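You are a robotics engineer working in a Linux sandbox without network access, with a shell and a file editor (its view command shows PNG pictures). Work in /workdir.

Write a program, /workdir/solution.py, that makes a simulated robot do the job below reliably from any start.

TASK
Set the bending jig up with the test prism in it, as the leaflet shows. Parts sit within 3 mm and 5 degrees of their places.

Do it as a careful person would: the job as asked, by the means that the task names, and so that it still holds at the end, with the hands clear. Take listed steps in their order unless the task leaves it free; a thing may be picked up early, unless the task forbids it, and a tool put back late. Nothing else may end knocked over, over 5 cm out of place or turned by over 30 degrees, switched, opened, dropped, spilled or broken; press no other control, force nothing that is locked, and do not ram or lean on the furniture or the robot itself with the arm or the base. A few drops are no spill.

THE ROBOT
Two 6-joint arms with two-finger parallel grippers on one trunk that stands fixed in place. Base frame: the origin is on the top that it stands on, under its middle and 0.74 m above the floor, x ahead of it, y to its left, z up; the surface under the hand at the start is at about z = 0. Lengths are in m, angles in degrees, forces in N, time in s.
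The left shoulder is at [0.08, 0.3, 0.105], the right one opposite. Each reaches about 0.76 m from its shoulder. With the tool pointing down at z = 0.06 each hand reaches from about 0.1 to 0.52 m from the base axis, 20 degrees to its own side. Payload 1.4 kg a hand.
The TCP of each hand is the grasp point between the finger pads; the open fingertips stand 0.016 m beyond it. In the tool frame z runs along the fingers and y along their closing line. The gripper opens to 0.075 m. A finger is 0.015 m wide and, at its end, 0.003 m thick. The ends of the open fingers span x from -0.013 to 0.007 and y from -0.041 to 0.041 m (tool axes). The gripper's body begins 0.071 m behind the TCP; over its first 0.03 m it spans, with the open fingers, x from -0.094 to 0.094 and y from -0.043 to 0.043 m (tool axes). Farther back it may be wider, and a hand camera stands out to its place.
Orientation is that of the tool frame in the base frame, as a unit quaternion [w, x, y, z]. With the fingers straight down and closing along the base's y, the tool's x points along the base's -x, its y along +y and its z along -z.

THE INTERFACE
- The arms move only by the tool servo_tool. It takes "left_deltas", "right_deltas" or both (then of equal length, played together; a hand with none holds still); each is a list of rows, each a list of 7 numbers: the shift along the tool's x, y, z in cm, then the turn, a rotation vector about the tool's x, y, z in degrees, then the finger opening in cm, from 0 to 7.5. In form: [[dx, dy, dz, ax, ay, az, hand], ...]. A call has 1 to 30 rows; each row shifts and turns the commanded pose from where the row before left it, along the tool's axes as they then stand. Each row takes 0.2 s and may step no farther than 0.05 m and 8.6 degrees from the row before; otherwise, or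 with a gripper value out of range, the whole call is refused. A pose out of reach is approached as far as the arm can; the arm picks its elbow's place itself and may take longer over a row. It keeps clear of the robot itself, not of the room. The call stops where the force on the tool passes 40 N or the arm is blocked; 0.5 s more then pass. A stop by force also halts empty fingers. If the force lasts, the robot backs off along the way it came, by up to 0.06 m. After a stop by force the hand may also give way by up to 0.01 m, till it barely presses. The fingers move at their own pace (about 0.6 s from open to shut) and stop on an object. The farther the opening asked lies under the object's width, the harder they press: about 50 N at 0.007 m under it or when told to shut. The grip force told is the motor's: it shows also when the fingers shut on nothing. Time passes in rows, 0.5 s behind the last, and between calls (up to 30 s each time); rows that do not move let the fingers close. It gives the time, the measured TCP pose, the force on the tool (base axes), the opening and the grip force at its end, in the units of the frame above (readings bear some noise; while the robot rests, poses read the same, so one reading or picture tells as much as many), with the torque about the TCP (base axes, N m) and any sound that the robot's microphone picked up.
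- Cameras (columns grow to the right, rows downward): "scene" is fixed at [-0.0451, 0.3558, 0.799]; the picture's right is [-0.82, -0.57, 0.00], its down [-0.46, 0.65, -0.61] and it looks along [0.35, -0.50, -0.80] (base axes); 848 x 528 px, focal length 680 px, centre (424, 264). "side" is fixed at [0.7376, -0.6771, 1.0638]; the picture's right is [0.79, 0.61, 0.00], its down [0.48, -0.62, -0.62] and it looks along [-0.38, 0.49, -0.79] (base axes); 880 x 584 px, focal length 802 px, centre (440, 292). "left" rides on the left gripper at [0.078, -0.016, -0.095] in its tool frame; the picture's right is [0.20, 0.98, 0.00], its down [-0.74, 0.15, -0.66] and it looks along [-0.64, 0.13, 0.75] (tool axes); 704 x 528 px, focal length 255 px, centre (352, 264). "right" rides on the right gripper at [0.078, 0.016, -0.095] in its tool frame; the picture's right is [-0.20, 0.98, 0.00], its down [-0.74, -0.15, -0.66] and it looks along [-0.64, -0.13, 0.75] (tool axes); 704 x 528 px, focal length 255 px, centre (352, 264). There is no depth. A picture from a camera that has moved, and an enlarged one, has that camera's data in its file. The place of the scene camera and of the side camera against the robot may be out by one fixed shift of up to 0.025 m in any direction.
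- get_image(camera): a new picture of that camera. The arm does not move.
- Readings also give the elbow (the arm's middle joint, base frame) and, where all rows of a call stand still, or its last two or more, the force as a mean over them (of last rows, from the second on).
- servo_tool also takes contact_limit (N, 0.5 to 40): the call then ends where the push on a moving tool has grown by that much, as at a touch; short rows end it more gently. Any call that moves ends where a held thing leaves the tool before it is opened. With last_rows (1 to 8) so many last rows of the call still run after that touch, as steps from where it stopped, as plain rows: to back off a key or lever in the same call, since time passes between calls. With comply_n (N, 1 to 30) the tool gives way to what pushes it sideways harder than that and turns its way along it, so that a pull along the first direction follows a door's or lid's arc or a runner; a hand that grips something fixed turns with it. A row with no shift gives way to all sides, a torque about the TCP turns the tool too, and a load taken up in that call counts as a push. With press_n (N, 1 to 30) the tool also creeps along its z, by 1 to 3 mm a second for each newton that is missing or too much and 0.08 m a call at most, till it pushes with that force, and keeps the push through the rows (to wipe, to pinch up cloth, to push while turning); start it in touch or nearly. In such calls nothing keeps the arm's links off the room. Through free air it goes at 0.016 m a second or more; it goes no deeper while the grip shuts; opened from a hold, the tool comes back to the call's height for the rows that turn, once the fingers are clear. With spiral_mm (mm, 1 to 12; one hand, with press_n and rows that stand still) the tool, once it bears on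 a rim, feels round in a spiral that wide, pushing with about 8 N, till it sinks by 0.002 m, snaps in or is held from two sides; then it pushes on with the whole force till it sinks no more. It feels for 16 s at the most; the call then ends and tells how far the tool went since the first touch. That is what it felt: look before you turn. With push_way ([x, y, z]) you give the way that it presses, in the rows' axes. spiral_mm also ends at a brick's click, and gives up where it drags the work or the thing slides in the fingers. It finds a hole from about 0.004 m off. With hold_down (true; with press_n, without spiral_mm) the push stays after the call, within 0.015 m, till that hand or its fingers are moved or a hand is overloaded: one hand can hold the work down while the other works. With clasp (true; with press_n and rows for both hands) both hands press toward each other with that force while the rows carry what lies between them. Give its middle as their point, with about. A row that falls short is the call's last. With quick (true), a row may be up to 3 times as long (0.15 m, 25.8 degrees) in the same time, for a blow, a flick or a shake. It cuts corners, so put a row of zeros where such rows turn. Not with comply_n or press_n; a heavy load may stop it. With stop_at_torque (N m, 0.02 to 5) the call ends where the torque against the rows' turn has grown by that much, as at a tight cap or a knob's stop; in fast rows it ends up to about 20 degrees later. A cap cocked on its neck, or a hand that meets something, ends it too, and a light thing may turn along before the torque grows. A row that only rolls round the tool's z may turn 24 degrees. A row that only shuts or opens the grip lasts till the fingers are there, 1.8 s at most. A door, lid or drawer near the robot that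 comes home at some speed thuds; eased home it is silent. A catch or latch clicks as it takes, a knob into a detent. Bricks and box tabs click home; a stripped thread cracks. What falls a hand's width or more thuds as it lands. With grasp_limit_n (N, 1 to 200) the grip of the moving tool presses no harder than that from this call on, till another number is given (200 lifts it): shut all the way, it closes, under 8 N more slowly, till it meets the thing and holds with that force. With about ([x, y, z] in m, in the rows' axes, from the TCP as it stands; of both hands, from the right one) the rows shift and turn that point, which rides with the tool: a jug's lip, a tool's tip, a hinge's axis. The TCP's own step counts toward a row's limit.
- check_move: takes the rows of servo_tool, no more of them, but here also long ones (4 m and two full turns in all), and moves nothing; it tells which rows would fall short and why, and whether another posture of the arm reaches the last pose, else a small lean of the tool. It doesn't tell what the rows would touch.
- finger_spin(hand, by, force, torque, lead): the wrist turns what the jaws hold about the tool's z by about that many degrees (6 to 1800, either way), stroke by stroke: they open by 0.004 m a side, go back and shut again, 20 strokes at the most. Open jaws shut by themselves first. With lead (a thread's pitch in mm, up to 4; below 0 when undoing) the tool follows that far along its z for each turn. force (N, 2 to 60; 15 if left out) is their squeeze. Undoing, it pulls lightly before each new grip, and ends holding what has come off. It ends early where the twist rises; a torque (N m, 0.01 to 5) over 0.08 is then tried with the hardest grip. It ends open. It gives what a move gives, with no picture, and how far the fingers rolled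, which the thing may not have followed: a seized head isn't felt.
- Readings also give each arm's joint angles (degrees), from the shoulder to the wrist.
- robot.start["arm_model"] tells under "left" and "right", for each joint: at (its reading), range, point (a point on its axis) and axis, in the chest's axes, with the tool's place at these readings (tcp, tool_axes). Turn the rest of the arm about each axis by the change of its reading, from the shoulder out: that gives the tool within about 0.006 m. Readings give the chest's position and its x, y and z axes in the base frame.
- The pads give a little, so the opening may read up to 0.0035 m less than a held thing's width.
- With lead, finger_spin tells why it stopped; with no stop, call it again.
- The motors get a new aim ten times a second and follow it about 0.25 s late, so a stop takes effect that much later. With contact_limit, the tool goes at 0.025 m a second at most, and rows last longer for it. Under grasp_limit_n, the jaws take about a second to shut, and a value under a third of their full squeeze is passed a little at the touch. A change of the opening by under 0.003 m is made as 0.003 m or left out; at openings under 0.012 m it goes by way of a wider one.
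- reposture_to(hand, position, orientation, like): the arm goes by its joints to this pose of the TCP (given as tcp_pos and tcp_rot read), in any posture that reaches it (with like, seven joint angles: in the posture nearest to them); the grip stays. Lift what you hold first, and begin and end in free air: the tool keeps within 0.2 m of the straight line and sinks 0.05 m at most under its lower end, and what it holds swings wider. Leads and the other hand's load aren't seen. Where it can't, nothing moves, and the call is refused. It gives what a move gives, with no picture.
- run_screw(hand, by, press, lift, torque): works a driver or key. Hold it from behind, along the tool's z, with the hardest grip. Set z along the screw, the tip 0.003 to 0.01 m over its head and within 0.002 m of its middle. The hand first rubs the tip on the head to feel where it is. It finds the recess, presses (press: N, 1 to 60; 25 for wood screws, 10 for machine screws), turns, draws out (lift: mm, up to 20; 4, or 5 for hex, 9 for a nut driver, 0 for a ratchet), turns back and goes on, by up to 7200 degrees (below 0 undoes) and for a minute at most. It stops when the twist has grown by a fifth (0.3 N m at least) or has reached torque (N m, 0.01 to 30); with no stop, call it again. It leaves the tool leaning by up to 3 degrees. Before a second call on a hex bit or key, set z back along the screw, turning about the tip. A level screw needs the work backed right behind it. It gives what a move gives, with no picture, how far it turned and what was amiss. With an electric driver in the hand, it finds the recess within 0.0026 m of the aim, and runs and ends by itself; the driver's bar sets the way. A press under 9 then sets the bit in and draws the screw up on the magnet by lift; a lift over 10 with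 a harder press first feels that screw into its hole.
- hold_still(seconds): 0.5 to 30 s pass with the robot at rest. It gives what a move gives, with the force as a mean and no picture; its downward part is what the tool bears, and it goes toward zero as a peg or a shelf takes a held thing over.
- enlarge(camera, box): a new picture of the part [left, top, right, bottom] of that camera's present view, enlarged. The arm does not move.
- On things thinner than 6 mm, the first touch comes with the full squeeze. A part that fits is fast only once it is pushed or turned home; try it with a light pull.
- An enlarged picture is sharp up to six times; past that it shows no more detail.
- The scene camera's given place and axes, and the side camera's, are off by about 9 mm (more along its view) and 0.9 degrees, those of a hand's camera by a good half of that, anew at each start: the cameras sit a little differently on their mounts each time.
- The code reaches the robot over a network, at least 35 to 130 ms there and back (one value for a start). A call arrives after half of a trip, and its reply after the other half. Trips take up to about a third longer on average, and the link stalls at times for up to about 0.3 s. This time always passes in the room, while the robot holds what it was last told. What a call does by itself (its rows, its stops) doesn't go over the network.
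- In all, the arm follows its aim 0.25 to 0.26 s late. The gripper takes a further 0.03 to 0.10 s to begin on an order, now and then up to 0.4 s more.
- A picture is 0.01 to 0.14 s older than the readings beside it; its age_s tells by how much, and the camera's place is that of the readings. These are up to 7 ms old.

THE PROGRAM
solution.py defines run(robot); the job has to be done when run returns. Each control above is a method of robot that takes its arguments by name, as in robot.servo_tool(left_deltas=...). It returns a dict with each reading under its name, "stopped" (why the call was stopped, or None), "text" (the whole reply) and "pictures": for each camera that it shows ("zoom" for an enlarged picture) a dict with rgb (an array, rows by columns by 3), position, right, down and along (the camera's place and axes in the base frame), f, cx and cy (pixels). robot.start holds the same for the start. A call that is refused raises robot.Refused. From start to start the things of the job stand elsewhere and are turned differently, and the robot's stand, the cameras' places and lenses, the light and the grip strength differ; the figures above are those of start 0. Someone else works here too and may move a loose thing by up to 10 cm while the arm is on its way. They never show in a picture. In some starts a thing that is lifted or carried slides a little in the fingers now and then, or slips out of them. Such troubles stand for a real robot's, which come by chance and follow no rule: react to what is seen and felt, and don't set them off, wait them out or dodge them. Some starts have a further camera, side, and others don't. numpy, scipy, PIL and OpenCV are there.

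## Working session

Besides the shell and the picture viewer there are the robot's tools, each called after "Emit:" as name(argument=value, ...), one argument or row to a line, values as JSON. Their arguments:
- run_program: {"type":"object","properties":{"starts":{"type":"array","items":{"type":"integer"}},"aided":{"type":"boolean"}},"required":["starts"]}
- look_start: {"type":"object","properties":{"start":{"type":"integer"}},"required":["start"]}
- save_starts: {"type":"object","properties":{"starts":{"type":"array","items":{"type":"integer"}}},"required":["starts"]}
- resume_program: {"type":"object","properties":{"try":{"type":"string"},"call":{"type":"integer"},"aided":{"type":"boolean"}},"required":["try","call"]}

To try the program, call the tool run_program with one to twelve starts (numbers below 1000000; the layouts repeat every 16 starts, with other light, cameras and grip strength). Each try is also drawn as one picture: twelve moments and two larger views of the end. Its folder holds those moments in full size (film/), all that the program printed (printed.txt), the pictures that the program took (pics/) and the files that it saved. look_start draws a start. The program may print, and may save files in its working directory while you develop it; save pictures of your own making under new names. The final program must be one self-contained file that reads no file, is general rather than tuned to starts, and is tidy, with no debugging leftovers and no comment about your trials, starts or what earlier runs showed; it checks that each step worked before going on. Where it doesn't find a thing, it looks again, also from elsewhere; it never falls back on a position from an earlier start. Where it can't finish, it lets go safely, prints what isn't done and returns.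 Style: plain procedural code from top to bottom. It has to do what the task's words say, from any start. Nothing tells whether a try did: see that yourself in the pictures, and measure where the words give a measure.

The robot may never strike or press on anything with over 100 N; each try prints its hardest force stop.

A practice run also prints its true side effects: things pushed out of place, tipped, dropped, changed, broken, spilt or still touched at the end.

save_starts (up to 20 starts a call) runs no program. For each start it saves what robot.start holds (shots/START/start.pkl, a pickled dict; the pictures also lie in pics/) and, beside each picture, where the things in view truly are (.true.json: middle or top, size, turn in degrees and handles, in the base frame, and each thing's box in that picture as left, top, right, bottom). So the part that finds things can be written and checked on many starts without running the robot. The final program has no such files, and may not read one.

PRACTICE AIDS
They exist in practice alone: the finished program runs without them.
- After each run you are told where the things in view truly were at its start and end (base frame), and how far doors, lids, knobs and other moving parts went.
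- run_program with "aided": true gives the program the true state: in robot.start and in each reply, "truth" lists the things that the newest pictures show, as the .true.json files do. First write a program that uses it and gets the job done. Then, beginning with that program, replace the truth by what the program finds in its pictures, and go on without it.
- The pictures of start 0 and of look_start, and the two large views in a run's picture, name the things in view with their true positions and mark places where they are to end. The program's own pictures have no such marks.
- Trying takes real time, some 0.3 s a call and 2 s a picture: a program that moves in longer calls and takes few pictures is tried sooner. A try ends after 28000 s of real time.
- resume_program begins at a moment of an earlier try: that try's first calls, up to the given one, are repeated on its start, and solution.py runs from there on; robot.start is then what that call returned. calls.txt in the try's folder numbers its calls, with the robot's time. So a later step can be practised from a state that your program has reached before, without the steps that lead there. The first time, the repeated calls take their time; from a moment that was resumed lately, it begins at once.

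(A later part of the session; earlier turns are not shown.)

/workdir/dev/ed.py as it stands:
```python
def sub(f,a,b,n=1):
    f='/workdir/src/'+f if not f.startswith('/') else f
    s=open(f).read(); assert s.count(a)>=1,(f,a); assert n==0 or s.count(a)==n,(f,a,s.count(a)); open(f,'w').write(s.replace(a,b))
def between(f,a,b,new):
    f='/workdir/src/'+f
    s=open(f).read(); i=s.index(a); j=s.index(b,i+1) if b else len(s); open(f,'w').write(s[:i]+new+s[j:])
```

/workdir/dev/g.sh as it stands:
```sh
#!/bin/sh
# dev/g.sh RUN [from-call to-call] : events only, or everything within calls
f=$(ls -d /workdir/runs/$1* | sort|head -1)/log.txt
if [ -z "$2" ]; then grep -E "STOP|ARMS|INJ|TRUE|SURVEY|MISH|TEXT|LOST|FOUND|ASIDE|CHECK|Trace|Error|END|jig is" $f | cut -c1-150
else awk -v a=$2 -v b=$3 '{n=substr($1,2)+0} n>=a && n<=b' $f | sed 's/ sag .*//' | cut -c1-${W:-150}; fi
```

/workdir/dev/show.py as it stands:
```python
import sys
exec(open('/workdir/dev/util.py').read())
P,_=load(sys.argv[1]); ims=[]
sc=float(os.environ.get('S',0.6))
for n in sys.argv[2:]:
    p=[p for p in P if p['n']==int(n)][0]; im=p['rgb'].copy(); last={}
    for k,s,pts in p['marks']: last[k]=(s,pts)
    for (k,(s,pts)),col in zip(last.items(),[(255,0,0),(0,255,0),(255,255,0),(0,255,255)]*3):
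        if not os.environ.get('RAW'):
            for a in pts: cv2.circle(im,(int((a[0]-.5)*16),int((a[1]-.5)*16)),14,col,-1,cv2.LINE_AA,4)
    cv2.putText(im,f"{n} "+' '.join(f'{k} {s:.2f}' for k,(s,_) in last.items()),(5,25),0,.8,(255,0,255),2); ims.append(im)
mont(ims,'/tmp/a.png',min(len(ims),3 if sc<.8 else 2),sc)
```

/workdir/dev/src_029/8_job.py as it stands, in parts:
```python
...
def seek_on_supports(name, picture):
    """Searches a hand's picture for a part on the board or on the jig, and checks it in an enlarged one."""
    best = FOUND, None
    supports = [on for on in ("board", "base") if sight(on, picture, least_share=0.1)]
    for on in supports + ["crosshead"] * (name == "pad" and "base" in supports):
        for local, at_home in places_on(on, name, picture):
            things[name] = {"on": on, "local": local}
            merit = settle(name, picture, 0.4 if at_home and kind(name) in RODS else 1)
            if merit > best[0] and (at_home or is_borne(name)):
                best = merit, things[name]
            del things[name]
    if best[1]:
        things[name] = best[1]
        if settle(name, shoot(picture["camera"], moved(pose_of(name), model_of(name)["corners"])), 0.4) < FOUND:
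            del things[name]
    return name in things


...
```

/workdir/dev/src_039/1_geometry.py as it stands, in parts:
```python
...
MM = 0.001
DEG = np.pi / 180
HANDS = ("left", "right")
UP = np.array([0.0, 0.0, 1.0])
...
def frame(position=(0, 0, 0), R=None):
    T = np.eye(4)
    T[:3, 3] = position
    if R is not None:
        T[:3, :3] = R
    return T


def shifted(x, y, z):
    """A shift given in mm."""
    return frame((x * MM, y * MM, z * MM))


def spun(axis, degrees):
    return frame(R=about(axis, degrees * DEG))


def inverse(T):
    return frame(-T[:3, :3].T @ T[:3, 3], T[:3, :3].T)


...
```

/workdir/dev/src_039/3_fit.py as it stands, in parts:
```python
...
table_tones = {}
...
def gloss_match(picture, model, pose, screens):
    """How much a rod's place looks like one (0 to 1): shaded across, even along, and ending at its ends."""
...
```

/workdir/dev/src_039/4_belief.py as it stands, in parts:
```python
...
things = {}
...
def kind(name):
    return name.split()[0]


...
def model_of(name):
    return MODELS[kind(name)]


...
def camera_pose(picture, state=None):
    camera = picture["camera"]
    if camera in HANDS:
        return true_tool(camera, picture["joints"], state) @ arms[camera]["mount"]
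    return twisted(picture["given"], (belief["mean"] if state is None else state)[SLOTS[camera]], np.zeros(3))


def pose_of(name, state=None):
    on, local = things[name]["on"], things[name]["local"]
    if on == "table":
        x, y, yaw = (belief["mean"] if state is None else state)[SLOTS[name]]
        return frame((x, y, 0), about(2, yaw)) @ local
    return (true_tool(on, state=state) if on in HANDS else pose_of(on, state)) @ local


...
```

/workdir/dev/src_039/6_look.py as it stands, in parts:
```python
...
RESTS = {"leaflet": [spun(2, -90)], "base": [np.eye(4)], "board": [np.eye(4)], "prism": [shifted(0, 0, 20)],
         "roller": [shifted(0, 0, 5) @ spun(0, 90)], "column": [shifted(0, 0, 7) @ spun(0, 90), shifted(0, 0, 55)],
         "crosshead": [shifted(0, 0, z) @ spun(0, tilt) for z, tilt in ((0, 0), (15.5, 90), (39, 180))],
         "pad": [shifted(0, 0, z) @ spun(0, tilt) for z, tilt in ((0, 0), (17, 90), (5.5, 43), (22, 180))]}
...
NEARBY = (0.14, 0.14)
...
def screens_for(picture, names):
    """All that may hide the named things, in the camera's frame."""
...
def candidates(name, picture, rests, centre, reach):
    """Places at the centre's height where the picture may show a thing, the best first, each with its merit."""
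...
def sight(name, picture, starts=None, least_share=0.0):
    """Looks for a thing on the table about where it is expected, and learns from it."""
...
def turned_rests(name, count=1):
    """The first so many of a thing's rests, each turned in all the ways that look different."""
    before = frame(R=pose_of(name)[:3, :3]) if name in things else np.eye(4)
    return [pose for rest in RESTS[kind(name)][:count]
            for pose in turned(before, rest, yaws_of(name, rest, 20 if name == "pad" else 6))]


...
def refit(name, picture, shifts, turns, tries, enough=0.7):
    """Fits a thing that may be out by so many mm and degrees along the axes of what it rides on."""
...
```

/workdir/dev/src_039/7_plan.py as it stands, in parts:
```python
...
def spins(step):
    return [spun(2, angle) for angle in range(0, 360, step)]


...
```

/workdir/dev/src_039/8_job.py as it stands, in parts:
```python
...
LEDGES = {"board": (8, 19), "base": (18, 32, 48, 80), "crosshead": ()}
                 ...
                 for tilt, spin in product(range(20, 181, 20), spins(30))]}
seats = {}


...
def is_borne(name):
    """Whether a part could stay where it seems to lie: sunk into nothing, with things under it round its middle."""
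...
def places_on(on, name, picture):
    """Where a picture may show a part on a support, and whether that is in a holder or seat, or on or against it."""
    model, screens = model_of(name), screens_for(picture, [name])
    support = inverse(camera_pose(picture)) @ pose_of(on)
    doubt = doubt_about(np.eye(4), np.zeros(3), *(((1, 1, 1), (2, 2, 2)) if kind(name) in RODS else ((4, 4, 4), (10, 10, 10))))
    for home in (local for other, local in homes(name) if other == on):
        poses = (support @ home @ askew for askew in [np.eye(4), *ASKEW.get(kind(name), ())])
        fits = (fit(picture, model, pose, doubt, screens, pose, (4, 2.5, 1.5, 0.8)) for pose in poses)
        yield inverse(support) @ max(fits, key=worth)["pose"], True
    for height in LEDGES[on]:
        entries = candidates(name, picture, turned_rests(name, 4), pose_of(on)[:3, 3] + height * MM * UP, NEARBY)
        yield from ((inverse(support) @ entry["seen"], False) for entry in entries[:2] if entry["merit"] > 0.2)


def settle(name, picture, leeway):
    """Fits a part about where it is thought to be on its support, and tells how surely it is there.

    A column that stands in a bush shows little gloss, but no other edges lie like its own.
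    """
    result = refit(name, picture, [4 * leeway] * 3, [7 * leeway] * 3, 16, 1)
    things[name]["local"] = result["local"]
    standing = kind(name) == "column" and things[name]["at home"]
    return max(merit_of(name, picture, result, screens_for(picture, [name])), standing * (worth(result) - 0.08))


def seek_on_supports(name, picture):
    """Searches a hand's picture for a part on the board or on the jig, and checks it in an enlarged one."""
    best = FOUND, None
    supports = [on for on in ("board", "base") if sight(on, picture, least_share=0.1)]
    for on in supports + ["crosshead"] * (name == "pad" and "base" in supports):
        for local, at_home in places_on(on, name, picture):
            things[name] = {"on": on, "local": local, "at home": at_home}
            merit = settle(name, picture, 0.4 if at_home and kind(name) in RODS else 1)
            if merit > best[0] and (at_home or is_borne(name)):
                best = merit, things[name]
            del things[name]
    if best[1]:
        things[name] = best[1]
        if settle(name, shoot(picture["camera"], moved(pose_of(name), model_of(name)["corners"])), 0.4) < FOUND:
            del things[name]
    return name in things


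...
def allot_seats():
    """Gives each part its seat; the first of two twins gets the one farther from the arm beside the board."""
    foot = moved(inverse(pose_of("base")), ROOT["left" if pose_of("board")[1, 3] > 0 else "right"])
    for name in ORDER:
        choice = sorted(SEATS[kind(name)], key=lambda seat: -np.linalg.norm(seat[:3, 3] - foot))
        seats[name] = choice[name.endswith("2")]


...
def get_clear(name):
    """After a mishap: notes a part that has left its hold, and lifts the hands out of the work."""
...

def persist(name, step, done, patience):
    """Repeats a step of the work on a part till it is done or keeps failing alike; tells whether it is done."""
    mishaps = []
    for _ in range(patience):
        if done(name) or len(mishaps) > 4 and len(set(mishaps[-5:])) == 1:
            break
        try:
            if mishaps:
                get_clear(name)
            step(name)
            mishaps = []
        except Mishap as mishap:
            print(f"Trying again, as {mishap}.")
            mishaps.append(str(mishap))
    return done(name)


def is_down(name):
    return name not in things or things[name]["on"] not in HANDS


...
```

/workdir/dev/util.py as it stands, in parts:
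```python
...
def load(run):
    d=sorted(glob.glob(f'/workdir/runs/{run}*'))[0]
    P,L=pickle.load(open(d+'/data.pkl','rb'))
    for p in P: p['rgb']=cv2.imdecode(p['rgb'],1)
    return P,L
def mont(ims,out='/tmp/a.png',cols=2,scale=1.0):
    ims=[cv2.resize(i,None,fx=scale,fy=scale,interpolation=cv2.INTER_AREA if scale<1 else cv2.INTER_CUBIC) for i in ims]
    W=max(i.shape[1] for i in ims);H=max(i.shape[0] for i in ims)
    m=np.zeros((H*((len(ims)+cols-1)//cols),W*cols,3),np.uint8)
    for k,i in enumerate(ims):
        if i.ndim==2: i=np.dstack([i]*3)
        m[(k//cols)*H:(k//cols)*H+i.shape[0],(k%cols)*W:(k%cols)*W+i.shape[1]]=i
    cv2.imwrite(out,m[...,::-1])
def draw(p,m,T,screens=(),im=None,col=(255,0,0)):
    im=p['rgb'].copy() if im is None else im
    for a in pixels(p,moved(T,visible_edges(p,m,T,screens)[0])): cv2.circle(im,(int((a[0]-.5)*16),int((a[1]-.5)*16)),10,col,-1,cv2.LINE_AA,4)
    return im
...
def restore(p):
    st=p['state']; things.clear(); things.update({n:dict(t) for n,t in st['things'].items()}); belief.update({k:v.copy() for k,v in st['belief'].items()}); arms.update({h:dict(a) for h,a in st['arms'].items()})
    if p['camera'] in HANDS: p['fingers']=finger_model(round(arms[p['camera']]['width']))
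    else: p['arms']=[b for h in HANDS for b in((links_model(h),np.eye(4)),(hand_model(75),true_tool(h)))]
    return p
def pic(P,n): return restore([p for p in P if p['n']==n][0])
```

```bash
cd /workdir && dev/g.sh 039_start234 | sed -n 6,22p | cut -c1-110; echo; dev/g.sh 039_start231 | grep -v MISHAP | sed -n 8,52p | cut -c1-110; echo; dev/g.sh 039_start239 | grep -v MISHAP| sed -n 9,52p | cut -c1-110
```

```text
[105 238s] TEXT heard: thud
[106 239s] INJECT column 1 [396. -35. 190.]
[107 240s] MISHAP injected drop of column 1
[107 240s] LOST column 1 [396. -35. 197.]
[169 561s] FOUND column 1 table [374. 599.   7.] z [ 1.   -0.02  0.  ] # 66
[177 580s] MISHAP the column 1 is not in the fingers
[177 580s] LOST column 1 [374. 594.   6.]
[202 638s] FOUND column 1 table [373. 597.   7.] z [ 1.   -0.01  0.  ] # 83
[206 650s] LOST column 1 [373. 597.   7.]
[206 650s] MISHAP the column 1 is not where it should be
[270 966s] MISHAP the column 1 can't be found
[318 1225s] FOUND column 1 table [418.   0.   7.] z [-1.   -0.08  0.  ] # 133
[318 1225s] LOST column 1 [418.   0.   7.]
[318 1225s] MISHAP no hand can take the column 1 where it seems to lie
[358 1445s] FOUND column 1 table [417.  -0.   7.] z [-1.   -0.07  0.  ] # 148
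[358 1445s] LOST column 1 [417.  -0.   7.]
[358 1445s] MISHAP no hand can take the column 1 where it seems to lie

[56 165s] FOUND roller 1 table [385.  -3.   5.] z [-1.    0.09  0.  ] # 27
[79 219s] CHECK roller 1 [ 0.6 -0.6  0.2] 0.5
[90 250s] INJECT roller 2 [ 391. -355.   51.]
[91 252s] LOST roller 2 [ 392. -355.   52.]
[94 253s] FOUND roller 2 board [ 393. -355.   20.] z [-0.99 -0.1  -0.02] # 38
[114 296s] CHECK roller 2 [-0.2  0.1  0.1] 1.6
[139 360s] CHECK prism [ 0.1  0.7 -0.9] 0.3
[164 420s] CHECK column 1 [ 0.1  0.1 -0.1] 0.5
[183 456s] CHECK column 2 [-0.6 -0.1  0.2] 0.1
[194 486s] STOPPED stopped in row 12 (left hand): the held thing left the tool; the commanded pose is now the 
[194 486s] LOST crosshead [400. 260.  76.]
[197 488s] FOUND crosshead table [398. 264.   0.] z [0. 0. 1.] # 70
[205 505s] INJECT crosshead [398. 263.  43.]
[206 506s] LOST crosshead [398. 263.  64.]
[209 508s] FOUND crosshead table [392. 266.   0.] z [0. 0. 1.] # 74
[216 525s] STOPPED stopped in row 12 (left hand): the held thing left the tool; the commanded pose is now the 
[216 525s] LOST crosshead [392. 265.  74.]
[219 526s] FOUND crosshead table [395. 264.   0.] z [0. 0. 1.] # 78
[226 544s] STOPPED stopped in row 11 (left hand): the held thing left the tool; the commanded pose is now the 
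[226 544s] LOST crosshead [396. 262.  67.]
[229 545s] FOUND crosshead table [398. 263.   0.] z [0. 0. 1.] # 82
[252 596s] CHECK crosshead [ 1.1 -0.  -0. ] 0.1
[262 616s] STOPPED stopped in row 3 (left hand): the held thing left the tool; the commanded pose is now the m
[262 616s] LOST pad [357. 147.  73.]
[265 618s] FOUND pad table [314.  93.  22.] z [-0. -0. -1.] # 94
[273 638s] STOPPED stopped in row 7 (left hand): the held thing left the tool; the commanded pose is now the m
[273 638s] LOST pad [312.  93.  36.]
[276 639s] FOUND pad table [315.  91.  22.] z [-0. -0. -1.] # 98
[284 655s] ASIDE pad [350.  45.  17.]
[325 770s] CHECK xh [2.9 0.2 0.3] [ 1.8 -0.3 -0.7]
[325 770s] CHECK pad [-0.5  0.7  0.9] 0.7
[327 782s] END real 947 cpu 160 MB 253

[94 293s] CHECK roller 2 [ 0.9 -1.2  2.2] 0.9
[97 297s] CHECK roller 2 [ 0.7 -1.3  1.9] 0.5
[113 323s] CHECK roller 2 [-0.3 -0.3 -0.6] 0.3
[138 383s] CHECK prism [-0.6  0.6 -1.2] 0.3
[162 437s] CHECK column 1 [-0.2  0.3 -0. ] 0.6
[172 456s] INJECT column 2 [215.  29. 150.]
[173 458s] LOST column 2 [214.  29. 150.]
[181 493s] FOUND column 2 table [217. -27.   7.] z [-0.79 -0.61  0.  ] # 68
[185 504s] LOST column 2 [217. -27.   7.]
[186 504s] FOUND column 2 table [214. -21.   7.] z [-0.7  -0.71  0.  ] # 71
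[194 518s] ASIDE column 2 [170. 225.   7.]
[215 594s] STOPPED stopped in row 9 (left hand): the held thing left the tool; the commanded pose is now the m
[215 594s] TEXT heard: thud
[215 594s] LOST column 2 [181. 226. 139.]
[226 632s] FOUND column 2 table [359. 272.   7.] z [-0.24 -0.97  0.  ] # 86
[236 668s] ASIDE column 2 [305. 270.   7.]
[251 730s] LOST column 2 [303. 270.   7.]
[256 741s] FOUND column 2 table [281. 345.   7.] z [-0.01 -1.    0.  ] # 96
[286 802s] CHECK column 2 [ 1.  -0.2 -0.4] 0.6
[297 827s] TEXT heard: thud
[298 828s] INJECT crosshead [332. 104. 173.]
[299 829s] LOST crosshead [329. 105. 192.]
[304 831s] FOUND crosshead base [352. 116.  12.] z [0.19 0.2  0.96] # 112
[306 854s] CHECK crosshead [ 41.3 100.8 -68.1] 62.1
[309 858s] CHECK crosshead [ 41.4 100.9 -68.2] 62.0
[311 864s] STOPPED stopped in row 13 (left hand): the held thing left the tool; the commanded pose is now the 
[311 864s] LOST crosshead [358. 119.  83.]
[314 865s] FOUND crosshead table [361. 117.  16.] z [0.94 0.33 0.  ] # 116
[322 882s] ASIDE crosshead [395. 225.  16.]
[358 959s] ASIDE crosshead [485.  90.   0.]
[363 982s] STOPPED stopped in row 7 (left hand): the held thing left the tool; the commanded pose is now the m
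[363 982s] LOST crosshead [491.  90.  49.]
[366 983s] FOUND crosshead table [483.  88.   0.] z [0. 0. 1.] # 129
[405 1076s] CHECK crosshead [-1.  -0.9 -0.8] 0.1
[430 1132s] CHECK xh [ 0.5 -0.5 -0.1] [-0.1 -0.3 -0.7]
[430 1132s] CHECK pad [-0.2 -0.8  0.6] 0.0
[432 1144s] END real 1568 cpu 342 MB 250
```

```bash
cd /workdir && dev/g.sh 039_start231 188 232 | grep -v -E "fit #|cand" | cut -c1-130 | head -50; dev/g.sh 039_start234 160 210 | grep -v -E "cand" | head -60; S=0.6 python3 dev/show.py 039_start234 40 41 65 66 67 68 69 70 84
```

```text
[189 479s]   swing l z=66 err [ 0.7 -0.6  0.1] 0.4 F [ 3. -1.  2.] w=55.7
[190 480s]   shift l z=31 err [ 0.5 -0.2  0.6] 0.5 F [ 0. -1.  2.] w=55.7
[192 482s]   shift l z=30 err [ 0.6 -0.2  0.5] 0.4 F [-0. -0.  1.] w=55.7
[193 483s]   fingers left 0 31.6 53.8
[194 486s] STOPPED stopped in row 12 (left hand): the held thing left the tool; the commanded pose is now the measured one
[194 486s] MISHAP the left arm was stopped: stopped in row 12 (left hand): the held thing left the tool; the commanded pose is now
[194 486s] LOST crosshead [400. 260.  76.]
[195 488s]   fingers left 43 42.9 0.1
[197 488s]   rss 184 253
[197 488s] FOUND crosshead table [398. 264.   0.] z [0. 0. 1.] # 70
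[197 488s] PLAN crosshead ('left', 0.78, [-7, 16, 107, 49, -12, -56], [-64, 11, 94, 60, -1, -8], [4.0, 0.0, 29.0], 56)
[198 495s]   swing l z=76 err [-0.4  0.4 -0.2] 0.4 F [ 4. -1.  3.] w=55.7
[200 498s]   swing l z=66 err [-0.2 -0.6  1. ] 0.3 F [ 0. -2.  4.] w=55.7
[201 500s]   shift l z=30 err [ 0.9 -0.   0.5] 0.3 F [ 0. -1.  2.] w=55.7
[203 501s]   fingers left 0 31.6 54.0
[205 505s] INJECT crosshead [398. 263.  43.]
[206 506s] MISHAP injected drop of crosshead
[206 506s] LOST crosshead [398. 263.  64.]
[207 508s]   fingers left 43 43.49999999999999 0.0
[209 508s] FOUND crosshead table [392. 266.   0.] z [0. 0. 1.] # 74
[209 508s] PLAN crosshead ('left', 0.79, [-7, 15, 108, 50, -13, -60], [-64, 11, 94, 60, -1, -8], [4.0, 0.0, 29.0], 56)
[210 516s]   swing l z=76 err [1.1 0.9 7.1] 1.4 F [ 1. -1.  2.] w=56.3
[212 518s]   swing l z=66 err [ 0.1 -0.8  1.6] 0.1 F [-0.  0.  2.] w=56.3
[213 520s]   shift l z=30 err [-0.3 -0.1  0.3] 0.2 F [-1. -1.  2.] w=56.3
[215 522s]   fingers left 0 31.6 54.3
[216 525s] STOPPED stopped in row 12 (left hand): the held thing left the tool; the commanded pose is now the measured one
[216 525s] MISHAP the left arm was stopped: stopped in row 12 (left hand): the held thing left the tool; the commanded pose is now
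[216 525s] LOST crosshead [392. 265.  74.]
[217 526s]   fingers left 43 42.6 0.1
[219 526s] FOUND crosshead table [395. 264.   0.] z [0. 0. 1.] # 78
[219 526s] PLAN crosshead ('left', 0.47, [-7, 17, 106, 55, -14, -78], [-64, 11, 94, 60, -1, -8], [4.0, 0.0, 29.0], 56)
[220 535s]   swing l z=76 err [-0.2  0.6  1.3] 0.3 F [ 1. -0.  3.] w=55.7
[222 537s]   swing l z=66 err [-1.   0.8  0.9] 0.2 F [ 0. -1.  2.] w=55.7
[223 539s]   shift l z=30 err [0.1 1.3 0.6] 0.2 F [1. 0. 2.] w=55.7
[224 539s]   rss 187 253
[225 541s]   fingers left 0 31.6 53.8
[226 544s] STOPPED stopped in row 11 (left hand): the held thing left the tool; the commanded pose is now the measured one
[226 544s] MISHAP the left arm was stopped: stopped in row 11 (left hand): the held thing left the tool; the commanded pose is now
[226 544s] LOST crosshead [396. 262.  67.]
[227 545s]   fingers left 43 42.6 0.0
[229 545s] FOUND crosshead table [398. 263.   0.] z [0. 0. 1.] # 82
[229 545s] PLAN crosshead ('left', 0.81, [-7, 17, 106, 52, -13, -66], [-64, 11, 94, 60, -1, -8], [4.0, 0.0, 29.0], 56)
[230 554s]   swing l z=76 err [-1.1  0.7  0.6] 0.4 F [ 4. -1.  2.] w=55.4
[232 556s]   swing l z=66 err [0.5 0.4 1.2] 0.4 F [ 1. -1.  2.] w=55.4
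[160 520s]   fit #61 right f255 board s=0.79 sh=0.85 chi=1 [ 0.2 -0.1 -0. ] [-0.   0.1  0.1]
[160 520s]   fit #61 right f255 board s=0.79 sh=0.85 chi=0 [ 0.2 -0.2  0.1] [-0.1  0.3  0.1]
[160 520s]   fit #61 right f255 column s=0.22 sh=0.72 chi=0 [-0.1  0.1 -0.1] [ 0.2 -0.1  0. ]
[160 520s]   fit #61 right f255 column s=0.64 sh=0.83 chi=0 [-0.1  0.1  0. ] [0.1 0.1 0. ]
[160 520s]   fit #61 right f255 column s=0.46 sh=1.00 chi=0 [ 0.  -0.1 -0.1] [-0.1 -0.   0. ]
[160 520s]   fit #61 right f255 column s=0.59 sh=0.81 chi=1 [-0.3  0.4 -2.2] [-2.9 -2.7 -0. ]
[160 520s]   fit #61 right f255 column s=0.61 sh=1.00 chi=0 [ 0.3 -0.4 -0.1] [-0.2 -0.2  0. ]
[161 531s]   swing r z=175 err [ 1.1 -0.9  0.9] 0.5 F [-1.  0.  2.] w=26.1
[163 531s]   fit #62 right f255 board s=0.80 sh=0.92 chi=1 [-0.5 -0.9 -1.2] [-0.1  0.2  0.1]
[163 531s]   fit #62 right f255 board s=0.80 sh=0.92 chi=0 [-0.7 -1.1 -1. ] [-0.2  0.3  0.2]
[163 531s]   fit #62 right f255 base s=0.76 sh=0.19 chi=0 [ 0.1 -0.1 -0.2] [0.  0.1 0.1]
[163 531s]   fit #62 right f255 base s=0.77 sh=0.19 chi=0 [ 0.4 -0.2  0.6] [1.  0.2 0.2]
[163 531s]   fit #62 right f255 column s=0.25 sh=0.73 chi=0 [ 0.1 -0.  -0.1] [-0.1  0.3  0. ]
[163 531s]   fit #62 right f255 column s=0.47 sh=1.00 chi=0 [ 0.2 -0.1 -0.2] [ 0.3  0.1 -0. ]
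[163 531s]   fit #62 right f255 column s=0.52 sh=1.00 chi=0 [-0.3  0.3  0.4] [-3.  -2.5 -0. ]
[163 531s]   fit #62 right f255 column s=0.49 sh=1.00 chi=0 [ 1.1  0.3 -0.1] [-1.   1.3  0. ]
[163 531s]   fit #62 right f255 column s=0.42 sh=0.87 chi=1 [-1.9 -1.2 -0.5] [-3.9  0.2 -0. ]
[163 531s]   fit #62 right f255 column s=0.00 sh=0.00 chi=0 [0. 0. 0.] [0. 0. 0.]
[163 531s]   fit #62 right f255 column s=0.44 sh=0.07 chi=0 [ 0.  0. -0.] [-0.1  0.1  0. ]
[163 531s]   fit #62 right f255 column s=0.35 sh=1.00 chi=1 [ 2.9 -0.1 -1. ] [1.4 4.9 0. ]
[163 531s]   fit #62 right f255 column s=0.46 sh=1.00 chi=4 [-6.8  2.4  1.9] [ 3.7 -2.4  0. ]
[163 531s]   fit #62 right f255 column s=0.51 sh=0.83 chi=0 [-0.2  0.1 -0.1] [-0.3 -0.6  0. ]
[163 531s]   fit #62 right f255 column s=0.52 sh=0.75 chi=1 [-1.2 -2.4  0.1] [-3.4  1.6  0. ]
[163 531s]   fit #62 right f255 column s=0.54 sh=1.00 chi=1 [1.3 2.4 0.6] [ 3.6 -2.  -0. ]
[164 548s]   swing r z=238 err [ 2.9  1.  -0.6] 0.4 F [-2.  0.  2.] w=26.1
[165 555s]   swing l z=175 err [-0.3 -0.8 -1.1] 0.3 F [-1. -1.  2.] w=74.9
[167 561s]   swing l z=175 err [-1.4 -0.2  1.5] 0.4 F [-0. -1.  2.] w=74.9
[169 561s]   fit #66 left f807 column s=0.56 sh=1.00 chi=0 [ 6.5 -1.1  5.3] [ 0.1  4.8 -0.1]
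[169 561s]   fit #66 left f807 column s=0.56 sh=1.00 chi=0 [ 6.9 -1.3  5.6] [-0.   4.7 -0.1]
[169 561s] FOUND column 1 table [374. 599.   7.] z [ 1.   -0.02  0.  ] # 66
[169 561s] PLAN column 1 None
[169 561s] PLAN column 1 None
[169 561s] PLAN column 1 None
[169 561s] PLAN column 1 ('left', 1.2, [37, 46, 64, 64, 3, 42], [36.0, 0.0, 7.0], 28)
[171 574s]   swing l z=55 err [ 1.8 -2.  -2.7] 0.3 F [-4. -3. -1.] w=28.4
[172 574s]   fit #67 left f422 column s=0.37 sh=0.75 chi=2 [-4.  -1.  -2.4] [0.2 0.6 0.1]
[172 574s]   fit #67 left f422 column s=0.43 sh=0.75 chi=1 [-3.8 -0.2 -0. ] [-0.2  1.2  0. ]
[173 576s]   swing l z=45 err [ 1.5 -0.4  0.1] 0.5 F [-4. -4. -0.] w=28.4
[174 578s]   shift l z=22 err [0.9 0.1 3.8] 0.5 F [0. 1. 2.] w=28.4
[175 578s]   fit #68 left f364 column s=0.46 sh=0.75 chi=0 [-0.9 -0.  -0.7] [-0.1  0.1  0.5]
[175 578s]   fit #68 left f364 column s=0.47 sh=0.76 chi=0 [-1.   0.3 -0.1] [-0.1  0.1  0.1]
[176 579s]   shift l z=18 err [1.2 0.4 2.7] 0.4 F [ 1. -1.  1.] w=28.4
[177 580s]   fingers left 0 0.0 41.1
[177 580s] MISHAP the column 1 is not in the fingers
[177 580s] LOST column 1 [374. 594.   6.]
[178 582s]   fingers left 26 26.1 0.0
[179 584s]   shift l z=48 err [-0.7  0.2 -4.2] 0.5 F [ 0. -0. -3.] w=26.1
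[181 584s]   rss 183 243
[183 591s]   swing l z=176 err [ 0.2 -0.6  0.3] 0.3 F [-0. -1.  0.] w=26.1
[186 598s]   swing l z=248 err [-0.9 -0.9  0. ] 0.2 F [1. 0. 2.] w=26.1
[192 614s]   swing l z=175 err [1.  0.1 1.8] 0.2 F [ 0. -0.  4.] w=26.1
[195 624s]   swing l z=175 err [ 0.8  0.2 -0.6] 0.2 F [-0. -1.  0.] w=26.1
[197 624s]   rss 163 249
[198 632s]   swing l z=175 err [-1.3 -1.2  0.3] 0.3 F [-0. -1.  2.] w=26.1
[200 638s]   swing l z=175 err [-1.   0.6  0.4] 0.2 F [ 0. -2.  2.] w=26.1
[202 638s]   fit #83 left f802 column s=0.45 sh=0.78 chi=1 [ 7.5 -3.1 11.9] [ 0.4  5.5 -0.1]
[202 638s]   fit #83 left f802 column s=0.45 sh=0.78 chi=0 [ 5.1 -1.4 10.3] [ 1.   6.3 -0. ]
[202 638s] FOUND column 1 table [373. 597.   7.] z [ 1.   -0.01  0.  ] # 83
[202 638s] PLAN column 1 None
[202 638s] PLAN column 1 None
```

View /tmp/a.png

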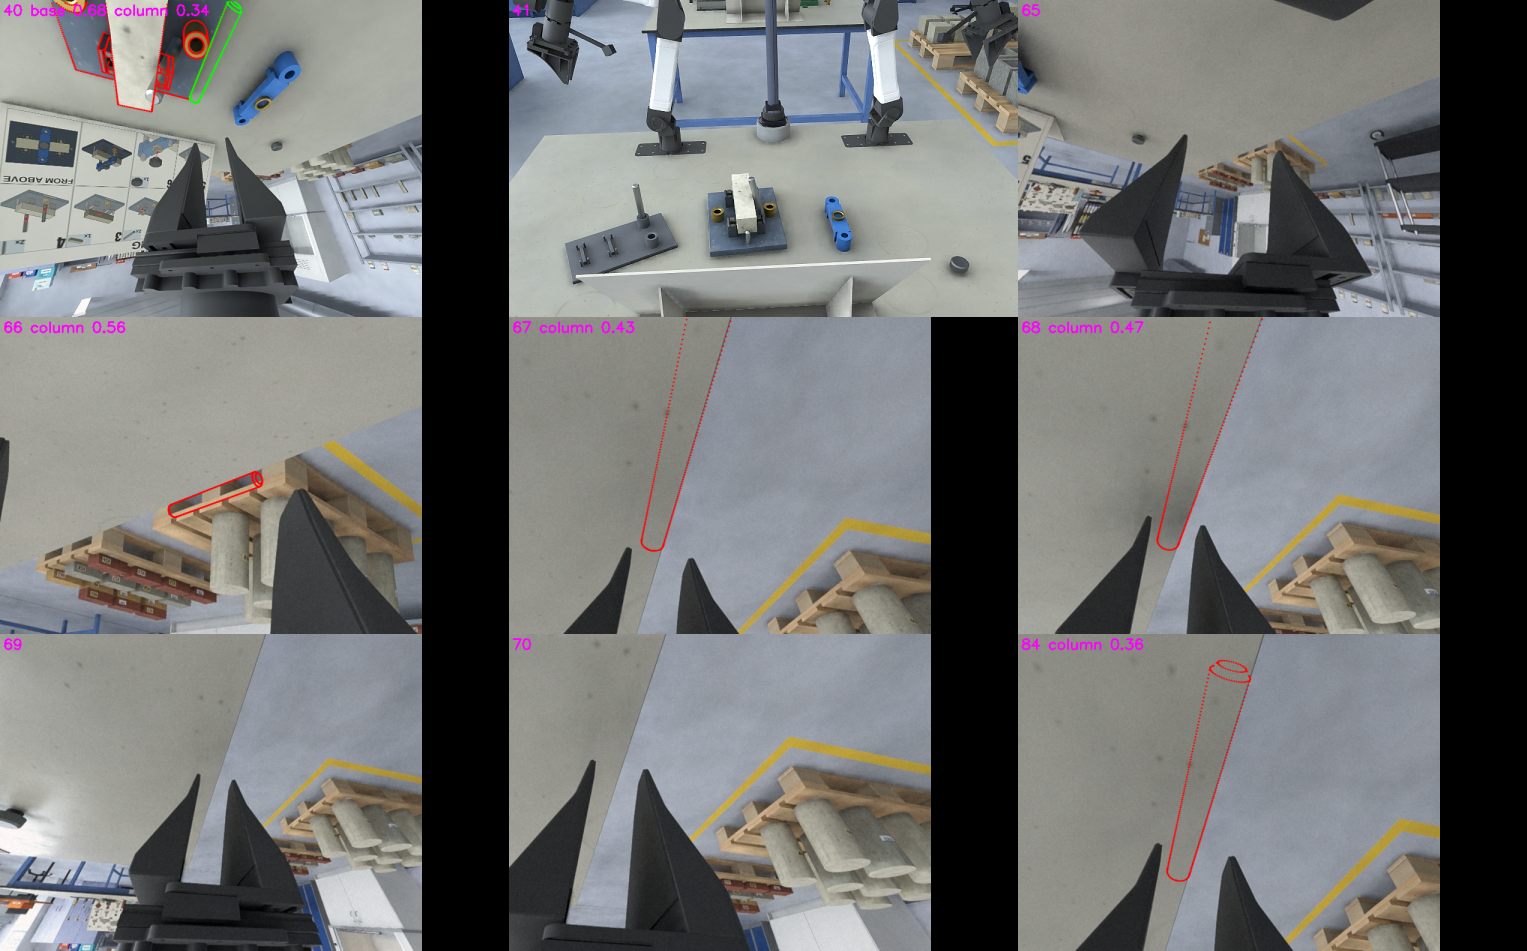

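```bash
cd /workdir && cat > /tmp/t.py <<'EOF'
exec(open('/workdir/dev/util.py').read())
P,_=load('039_start234'); n='column 1'; ims=[]
for q in P:
    if 38<=q['n']<=58 and q['camera'] in HANDS and q['f']<300 and n not in q['state']['things']:
        p=restore(q); allot_seats(); table_tones.clear()
        if not sight('base',p,least_share=0.1): continue
        loc=inverse(frame((0.398,-0.096,0))@spun(2,4))@frame((0.408,-0.066,0.073))
        things[n]={'on':'base','local':loc,'at home':False}
        r=refit(n,p,[2]*3,[2]*3,8,1); sc=screens_for(p,[n])
        im=draw(p,model_of(n),r['pose'],sc); ims.append(im)
        del things[n]
        e=candidates(n,p,[RESTS['column'][1]],pose_of('base')[:3,3]+18*MM*UP,NEARBY)
        e2=candidates(n,p,turned_rests(n,4),pose_of('base')[:3,3]+18*MM*UP,NEARBY)
        print(q['n'],round(r['score'],2),round(r['share'],2),round(gloss_match(p,model_of(n),r['pose'],sc),2),r['local'][:3,3]/MM,[(round(x['merit'],2),(x['pose'][:3,3]/MM).round().tolist()) for x in e[:2]],[(round(x['merit'],2),(x['pose'][:3,3]/MM).round().tolist()) for x in e2[:2]])
mont(ims[:6],'/tmp/a.png',3,0.75)
EOF
python3 /tmp/t.py
```

```text
39 0.26 0.83 0.31 [13.18 29.23 73.85] [(np.float64(0.06), [406.0, -57.0, 73.0]), (np.float64(0.02), [339.0, 13.0, 73.0])] [(np.float64(0.25), [394.0, -10.0, 25.0]), (np.float64(0.13), [414.0, -7.0, 25.0])]
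40 0.19 0.87 0.14 [11.64 28.67 72.49] [(np.float64(0.14), [458.0, -66.0, 73.0]), (np.float64(0.05), [333.0, -2.0, 73.0])] [(np.float64(0.17), [385.0, -10.0, 25.0]), (np.float64(0.17), [409.0, -7.0, 25.0])]
44 0.62 0.99 0.29 [11.98 28.8  73.68] [(np.float64(0.18), [444.0, -171.0, 73.0]), (np.float64(0.04), [470.0, -51.0, 73.0])] [(np.float64(0.43), [406.0, -226.0, 25.0]), (np.float64(0.1), [414.0, -235.0, 25.0])]
45 0.38 1.0 0.1 [10.85 28.15 72.48] [(np.float64(0.14), [386.0, -17.0, 73.0]), (np.float64(0.05), [447.0, -8.0, 73.0])] [(np.float64(0.38), [397.0, -233.0, 25.0]), (np.float64(0.24), [406.0, -236.0, 25.0])]
46 0.26 1.0 0.13 [11.85 28.85 72.78] [(np.float64(0.09), [394.0, -8.0, 73.0]), (np.float64(0.0), [345.0, 39.0, 73.0])] [(np.float64(0.38), [397.0, -233.0, 25.0]), (np.float64(0.26), [350.0, -180.0, 25.0])]
47 0.28 0.69 0.37 [13.84 28.01 73.15] [(np.float64(0.38), [403.0, -78.0, 73.0]), (np.float64(0.04), [488.0, -116.0, 73.0])] [(np.float64(0.2), [350.0, -14.0, 25.0]), (np.float64(0.12), [432.0, -25.0, 25.0])]
49 0.16 0.61 0.31 [12.93 28.43 73.3 ] [(np.float64(0.3), [345.0, -189.0, 73.0]), (np.float64(0.11), [444.0, -34.0, 73.0])] [(np.float64(0.27), [470.0, 1.0, 25.0]), (np.float64(0.24), [490.0, 10.0, 25.0])]
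51 0.3 0.81 0.24 [10.15 28.23 73.57] [(np.float64(0.13), [397.0, -66.0, 73.0]), (np.float64(0.1), [460.0, -200.0, 73.0])] [(np.float64(0.25), [409.0, 18.0, 25.0]), (np.float64(0.16), [397.0, 12.0, 25.0])]
54 0.0 0.0 0.0 [12.07 29.23 73.  ] [(np.float64(0.2), [442.0, -24.0, 73.0]), (np.float64(0.15), [400.0, -185.0, 73.0])] [(np.float64(0.32), [281.0, -96.0, 25.0]), (np.float64(0.23), [400.0, -182.0, 25.0])]
57 0.39 0.82 0.35 [12.21 29.53 72.6 ] [(np.float64(0.18), [397.0, -69.0, 73.0]), (np.float64(0.06), [490.0, -161.0, 73.0])] [(np.float64(0.4), [281.0, -102.0, 25.0]), (np.float64(0.23), [537.0, -215.0, 25.0])]
```

View /tmp/a.png

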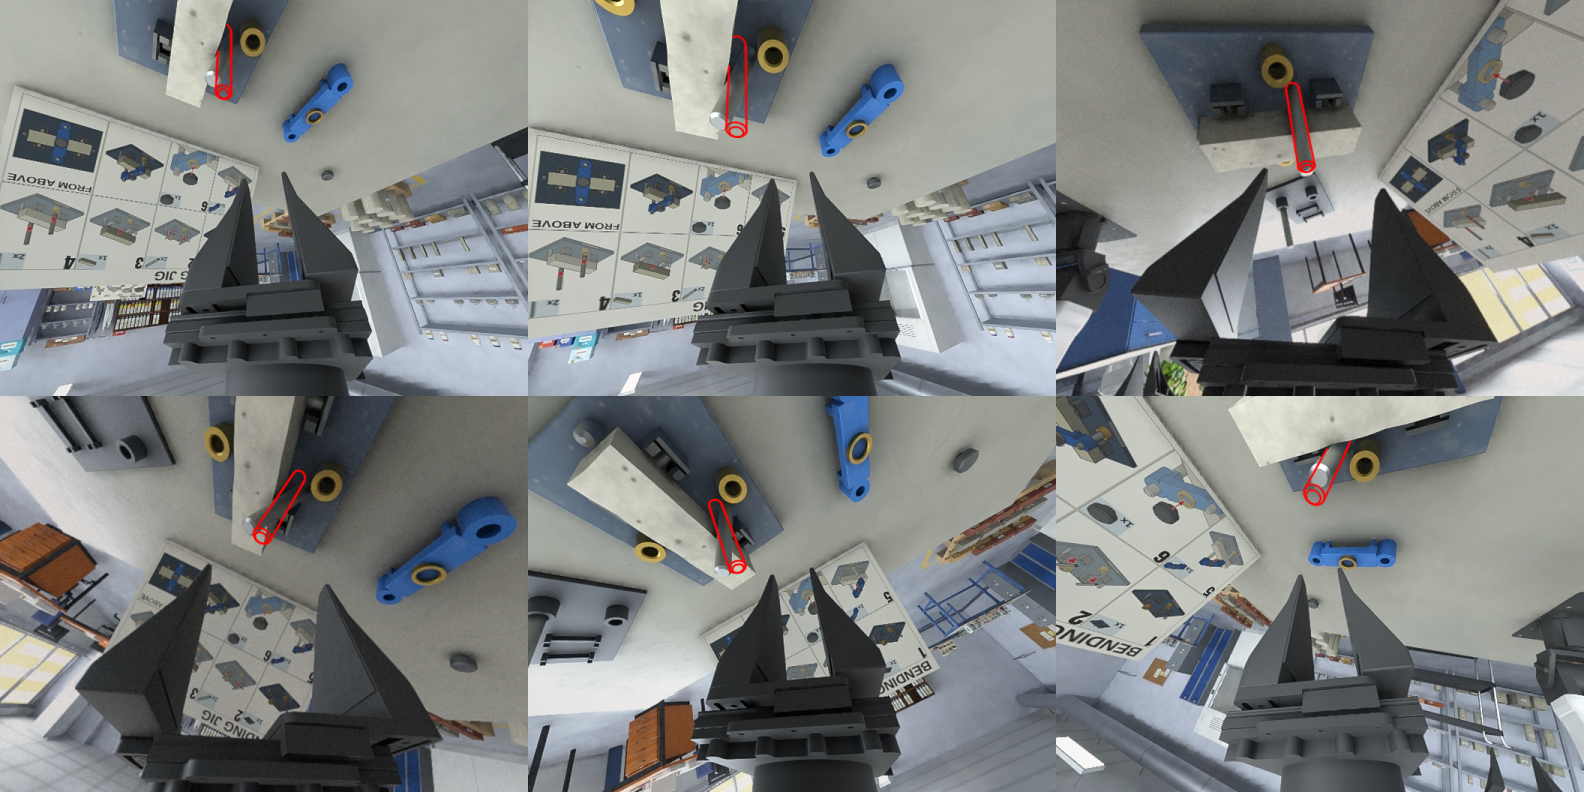

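```bash
cd /workdir && cat > /tmp/e.py <<'EOF'
exec(open('/workdir/dev/ed.py').read())
sub("8_job.py", '''seats = {}
''', '''LEANING = [spin @ spun(0, tilt) @ shifted(0, 0, 55) for tilt, spin in product((4, 11, 19, 28), spins(20))]
seats = {}
''')
sub("8_job.py", '''        yield from ((inverse(support) @ entry["seen"], False) for entry in entries[:2] if entry["merit"] > 0.2)
''', '''        yield from ((inverse(support) @ entry["seen"], False) for entry in entries[:2] if entry["merit"] > 0.2)
    if kind(name) == "column":
        for entry in candidates(name, picture, LEANING, pose_of(on)[:3, 3] + LEDGES[on][0] * MM * UP, (0.1, 0.1)):
            yield inverse(support) @ entry["seen"], False
''')
sub("8_job.py", '''    A column that stands in a bush shows little gloss, but no other edges lie like its own.
''', '''    A standing column shows little gloss, but no other edges lie like its own.
''')
sub("8_job.py", '''kind(name) == "column" and things[name]["at home"]
''', '''kind(name) == "column" and abs(result["local"][2, 2]) > 0.8
''')
sub("8_job.py", '''{"on": on, "local": local, "at home": at_home}''', '''{"on": on, "local": local}''')
between("8_job.py", 'def persist', 'def is_down', '''def persist(name, step, done, patience):
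    """Repeats a step of the work on a part till it is done or keeps failing alike; tells whether it is done."""
    mishaps = []
    for _ in range(patience):
        if len(mishaps) > 4 and len(set(mishaps[-5:])) == 1:
            break
        try:
            if mishaps:
                get_clear(name)
            if done(name):
                break
            step(name)
            mishaps = []
        except Mishap as mishap:
            print(f"Trying again, as {mishap}.")
            mishaps.append(str(mishap))
    return done(name)


''')
EOF
python3 /tmp/e.py; cat > /tmp/t.py <<'EOF'
exec(open('/workdir/dev/util.py').read())
import time
P,_=load('039_start234'); n='column 1'; ims=[]
for q in P:
    if 38<=q['n']<=64 and q['camera'] in HANDS and q['f']<300 and n not in q['state']['things']:
        p=restore(q); allot_seats(); table_tones.clear(); shoot=lambda *a: p; t=time.time()
        ok=seek_on_supports(n,p)
        print(q['n'],ok,ok and (things[n]['on'],pose_of(n)[:3,3]/MM,pose_of(n)[:3,2]),round(time.time()-t,1))
EOF
python3 /tmp/t.py
```

```text
39 False False 9.4
40 False False 8.0
44 False False 14.7
45 False False 14.9
46 False False 14.7
47 True ('base', array([406.42, -66.73,  74.24]), array([-0.06, -0.21,  0.98])) 7.7
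49 True ('base', array([415.17, -59.2 ,  69.63]), array([-0.12, -0.25,  0.96])) 14.1
51 False False 14.1
54 True ('board', array([ 398.67, -265.84,   17.48]), array([-0.9 , -0.43, -0.03])) 17.6
57 True ('base', array([ 435.  , -103.49,   90.46]), array([ 0.66, -0.75, -0.06])) 10.5
61 False False 7.5
62 False False 12.4
64 False False 0.0
```

```bash
cd /workdir && cat > /tmp/t.py <<'EOF'
exec(open('/workdir/dev/util.py').read())
P,_=load('039_start234'); n='column 1'; ims=[]
p=pic(P,47); allot_seats(); shoot=lambda *a: p; seek_on_supports(n,p); L=things[n]['local']
for k in (39,40,44,45,46,51):
    p=pic(P,k); table_tones.clear(); sight('base',p,least_share=0.1)
    things[n]={'on':'base','local':L}; m=settle(n,p,1); T=pose_of(n); b=is_borne(n); sc=screens_for(p,[n])
    im=draw(p,model_of(n),inverse(camera_pose(p))@T,sc); del things[n]
    e=candidates(n,p,LEANING,pose_of('base')[:3,3]+18*MM*UP,(0.1,0.1))
    for x in e: draw(p,model_of(n),x['seen'],sc,im,(0,255,0))
    ims.append(im)
    print(k,round(m,2),b,T[:3,3]/MM,T[:3,2],[(x['pose'][:3,3]/MM).round().tolist() for x in e])
mont(ims[:6],'/tmp/a.png',3,0.75)
EOF
python3 /tmp/t.py
```

```text
39 0.63 True [406.63 -65.62  73.62] [-0.06 -0.21  0.98] [[364.0, -26.0, 70.0], [360.0, -28.0, 67.0], [396.0, -23.0, 67.0], [332.0, -35.0, 72.0]]
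40 0.66 True [406.73 -65.38  72.89] [-0.06 -0.21  0.97] [[378.0, -23.0, 67.0], [360.0, -31.0, 67.0], [370.0, -26.0, 70.0], [323.0, -40.0, 72.0]]
44 0.69 True [407.39 -68.36  72.4 ] [-0.06 -0.16  0.99] [[444.0, -171.0, 73.0], [447.0, -178.0, 70.0], [447.0, -182.0, 72.0], [442.0, -173.0, 72.0]]
45 0.59 True [406.45 -65.8   73.39] [-0.05 -0.22  0.98] [[359.0, -16.0, 70.0], [382.0, -15.0, 67.0], [313.0, -29.0, 73.0], [303.0, -37.0, 73.0]]
46 0.66 True [406.46 -65.62  72.96] [-0.06 -0.22  0.97] [[380.0, -11.0, 73.0], [392.0, -9.0, 73.0], [394.0, -10.0, 73.0], [388.0, -11.0, 73.0]]
51 0.76 True [408.22 -66.78  70.71] [-0.01 -0.33  0.94] [[412.0, -75.0, 70.0], [307.0, -64.0, 67.0], [296.0, -97.0, 67.0], [296.0, -132.0, 67.0]]
```

View /tmp/a.png

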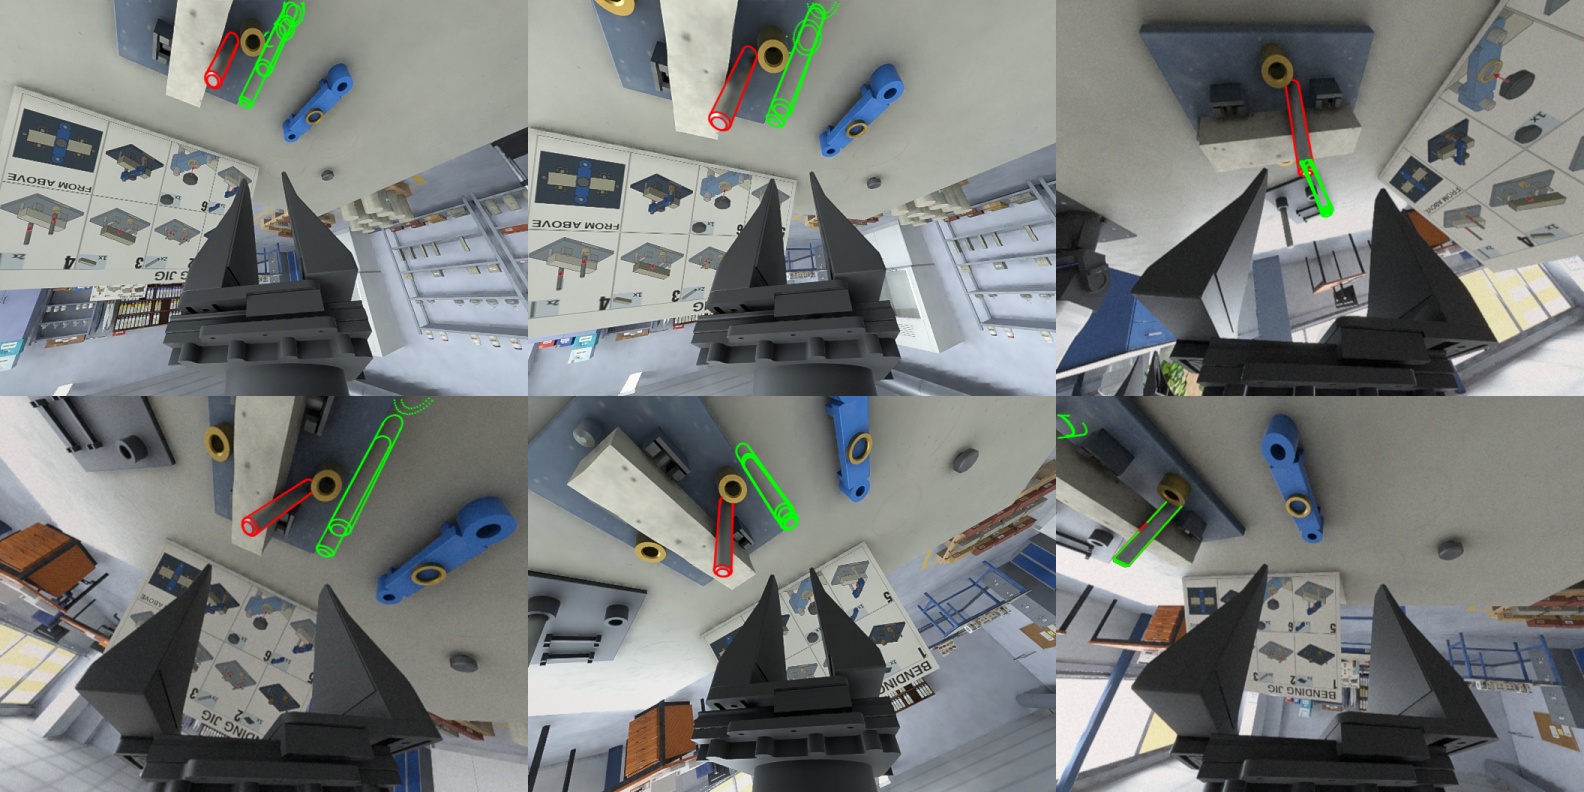

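```bash
cd /workdir && cat > /tmp/e.py <<'EOF'
exec(open('/workdir/dev/ed.py').read())
sub("8_job.py", '''LEANING = [spin @ spun(0, tilt) @ shifted(0, 0, 55) for tilt, spin in product((4, 11, 19, 28), spins(20))]
''', '''# A column may also stand on a support or lean there; it is then searched for by its top.
LEANING = [shifted(0, 0, 110 * np.cos(tilt * DEG) - 100) @ spin @ spun(0, tilt) @ shifted(0, 0, -55)
           for tilt, spin in product((4, 11, 19, 28), spins(20))]
''')
sub("8_job.py", '''pose_of(on)[:3, 3] + LEDGES[on][0] * MM * UP, (0.1, 0.1)):''', '''pose_of(on)[:3, 3] + (LEDGES[on][0] + 100) * MM * UP, (0.1, 0.1)):''')
EOF
python3 /tmp/e.py; cat > /tmp/t.py <<'EOF'
exec(open('/workdir/dev/util.py').read())
import time
P,_=load('039_start234'); n='column 1'; ims=[]
for q in P:
    if 38<=q['n']<=52 and q['camera'] in HANDS and q['f']<300 and n not in q['state']['things']:
        p=restore(q); allot_seats(); table_tones.clear(); shoot=lambda *a: p; t=time.time()
        ok=seek_on_supports(n,p)
        print(q['n'],ok,ok and (things[n]['on'],pose_of(n)[:3,3]/MM,pose_of(n)[:3,2]),round(time.time()-t,1))
EOF
python3 /tmp/t.py
```

```text
39 True ('base', array([409.77, -64.83,  69.13]), array([-0.07, -0.21,  0.98])) 9.7
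40 True ('base', array([408.27, -65.14,  70.85]), array([-0.05, -0.21,  0.98])) 9.4
44 False False 13.7
45 True ('base', array([413.89, -68.59,  68.91]), array([-0.12, -0.19,  0.97])) 15.2
46 True ('base', array([407.16, -65.87,  71.89]), array([-0.05, -0.22,  0.97])) 14.2
47 True ('base', array([406.33, -66.79,  73.99]), array([-0.06, -0.21,  0.98])) 7.6
49 False False 12.8
51 False False 13.1
```

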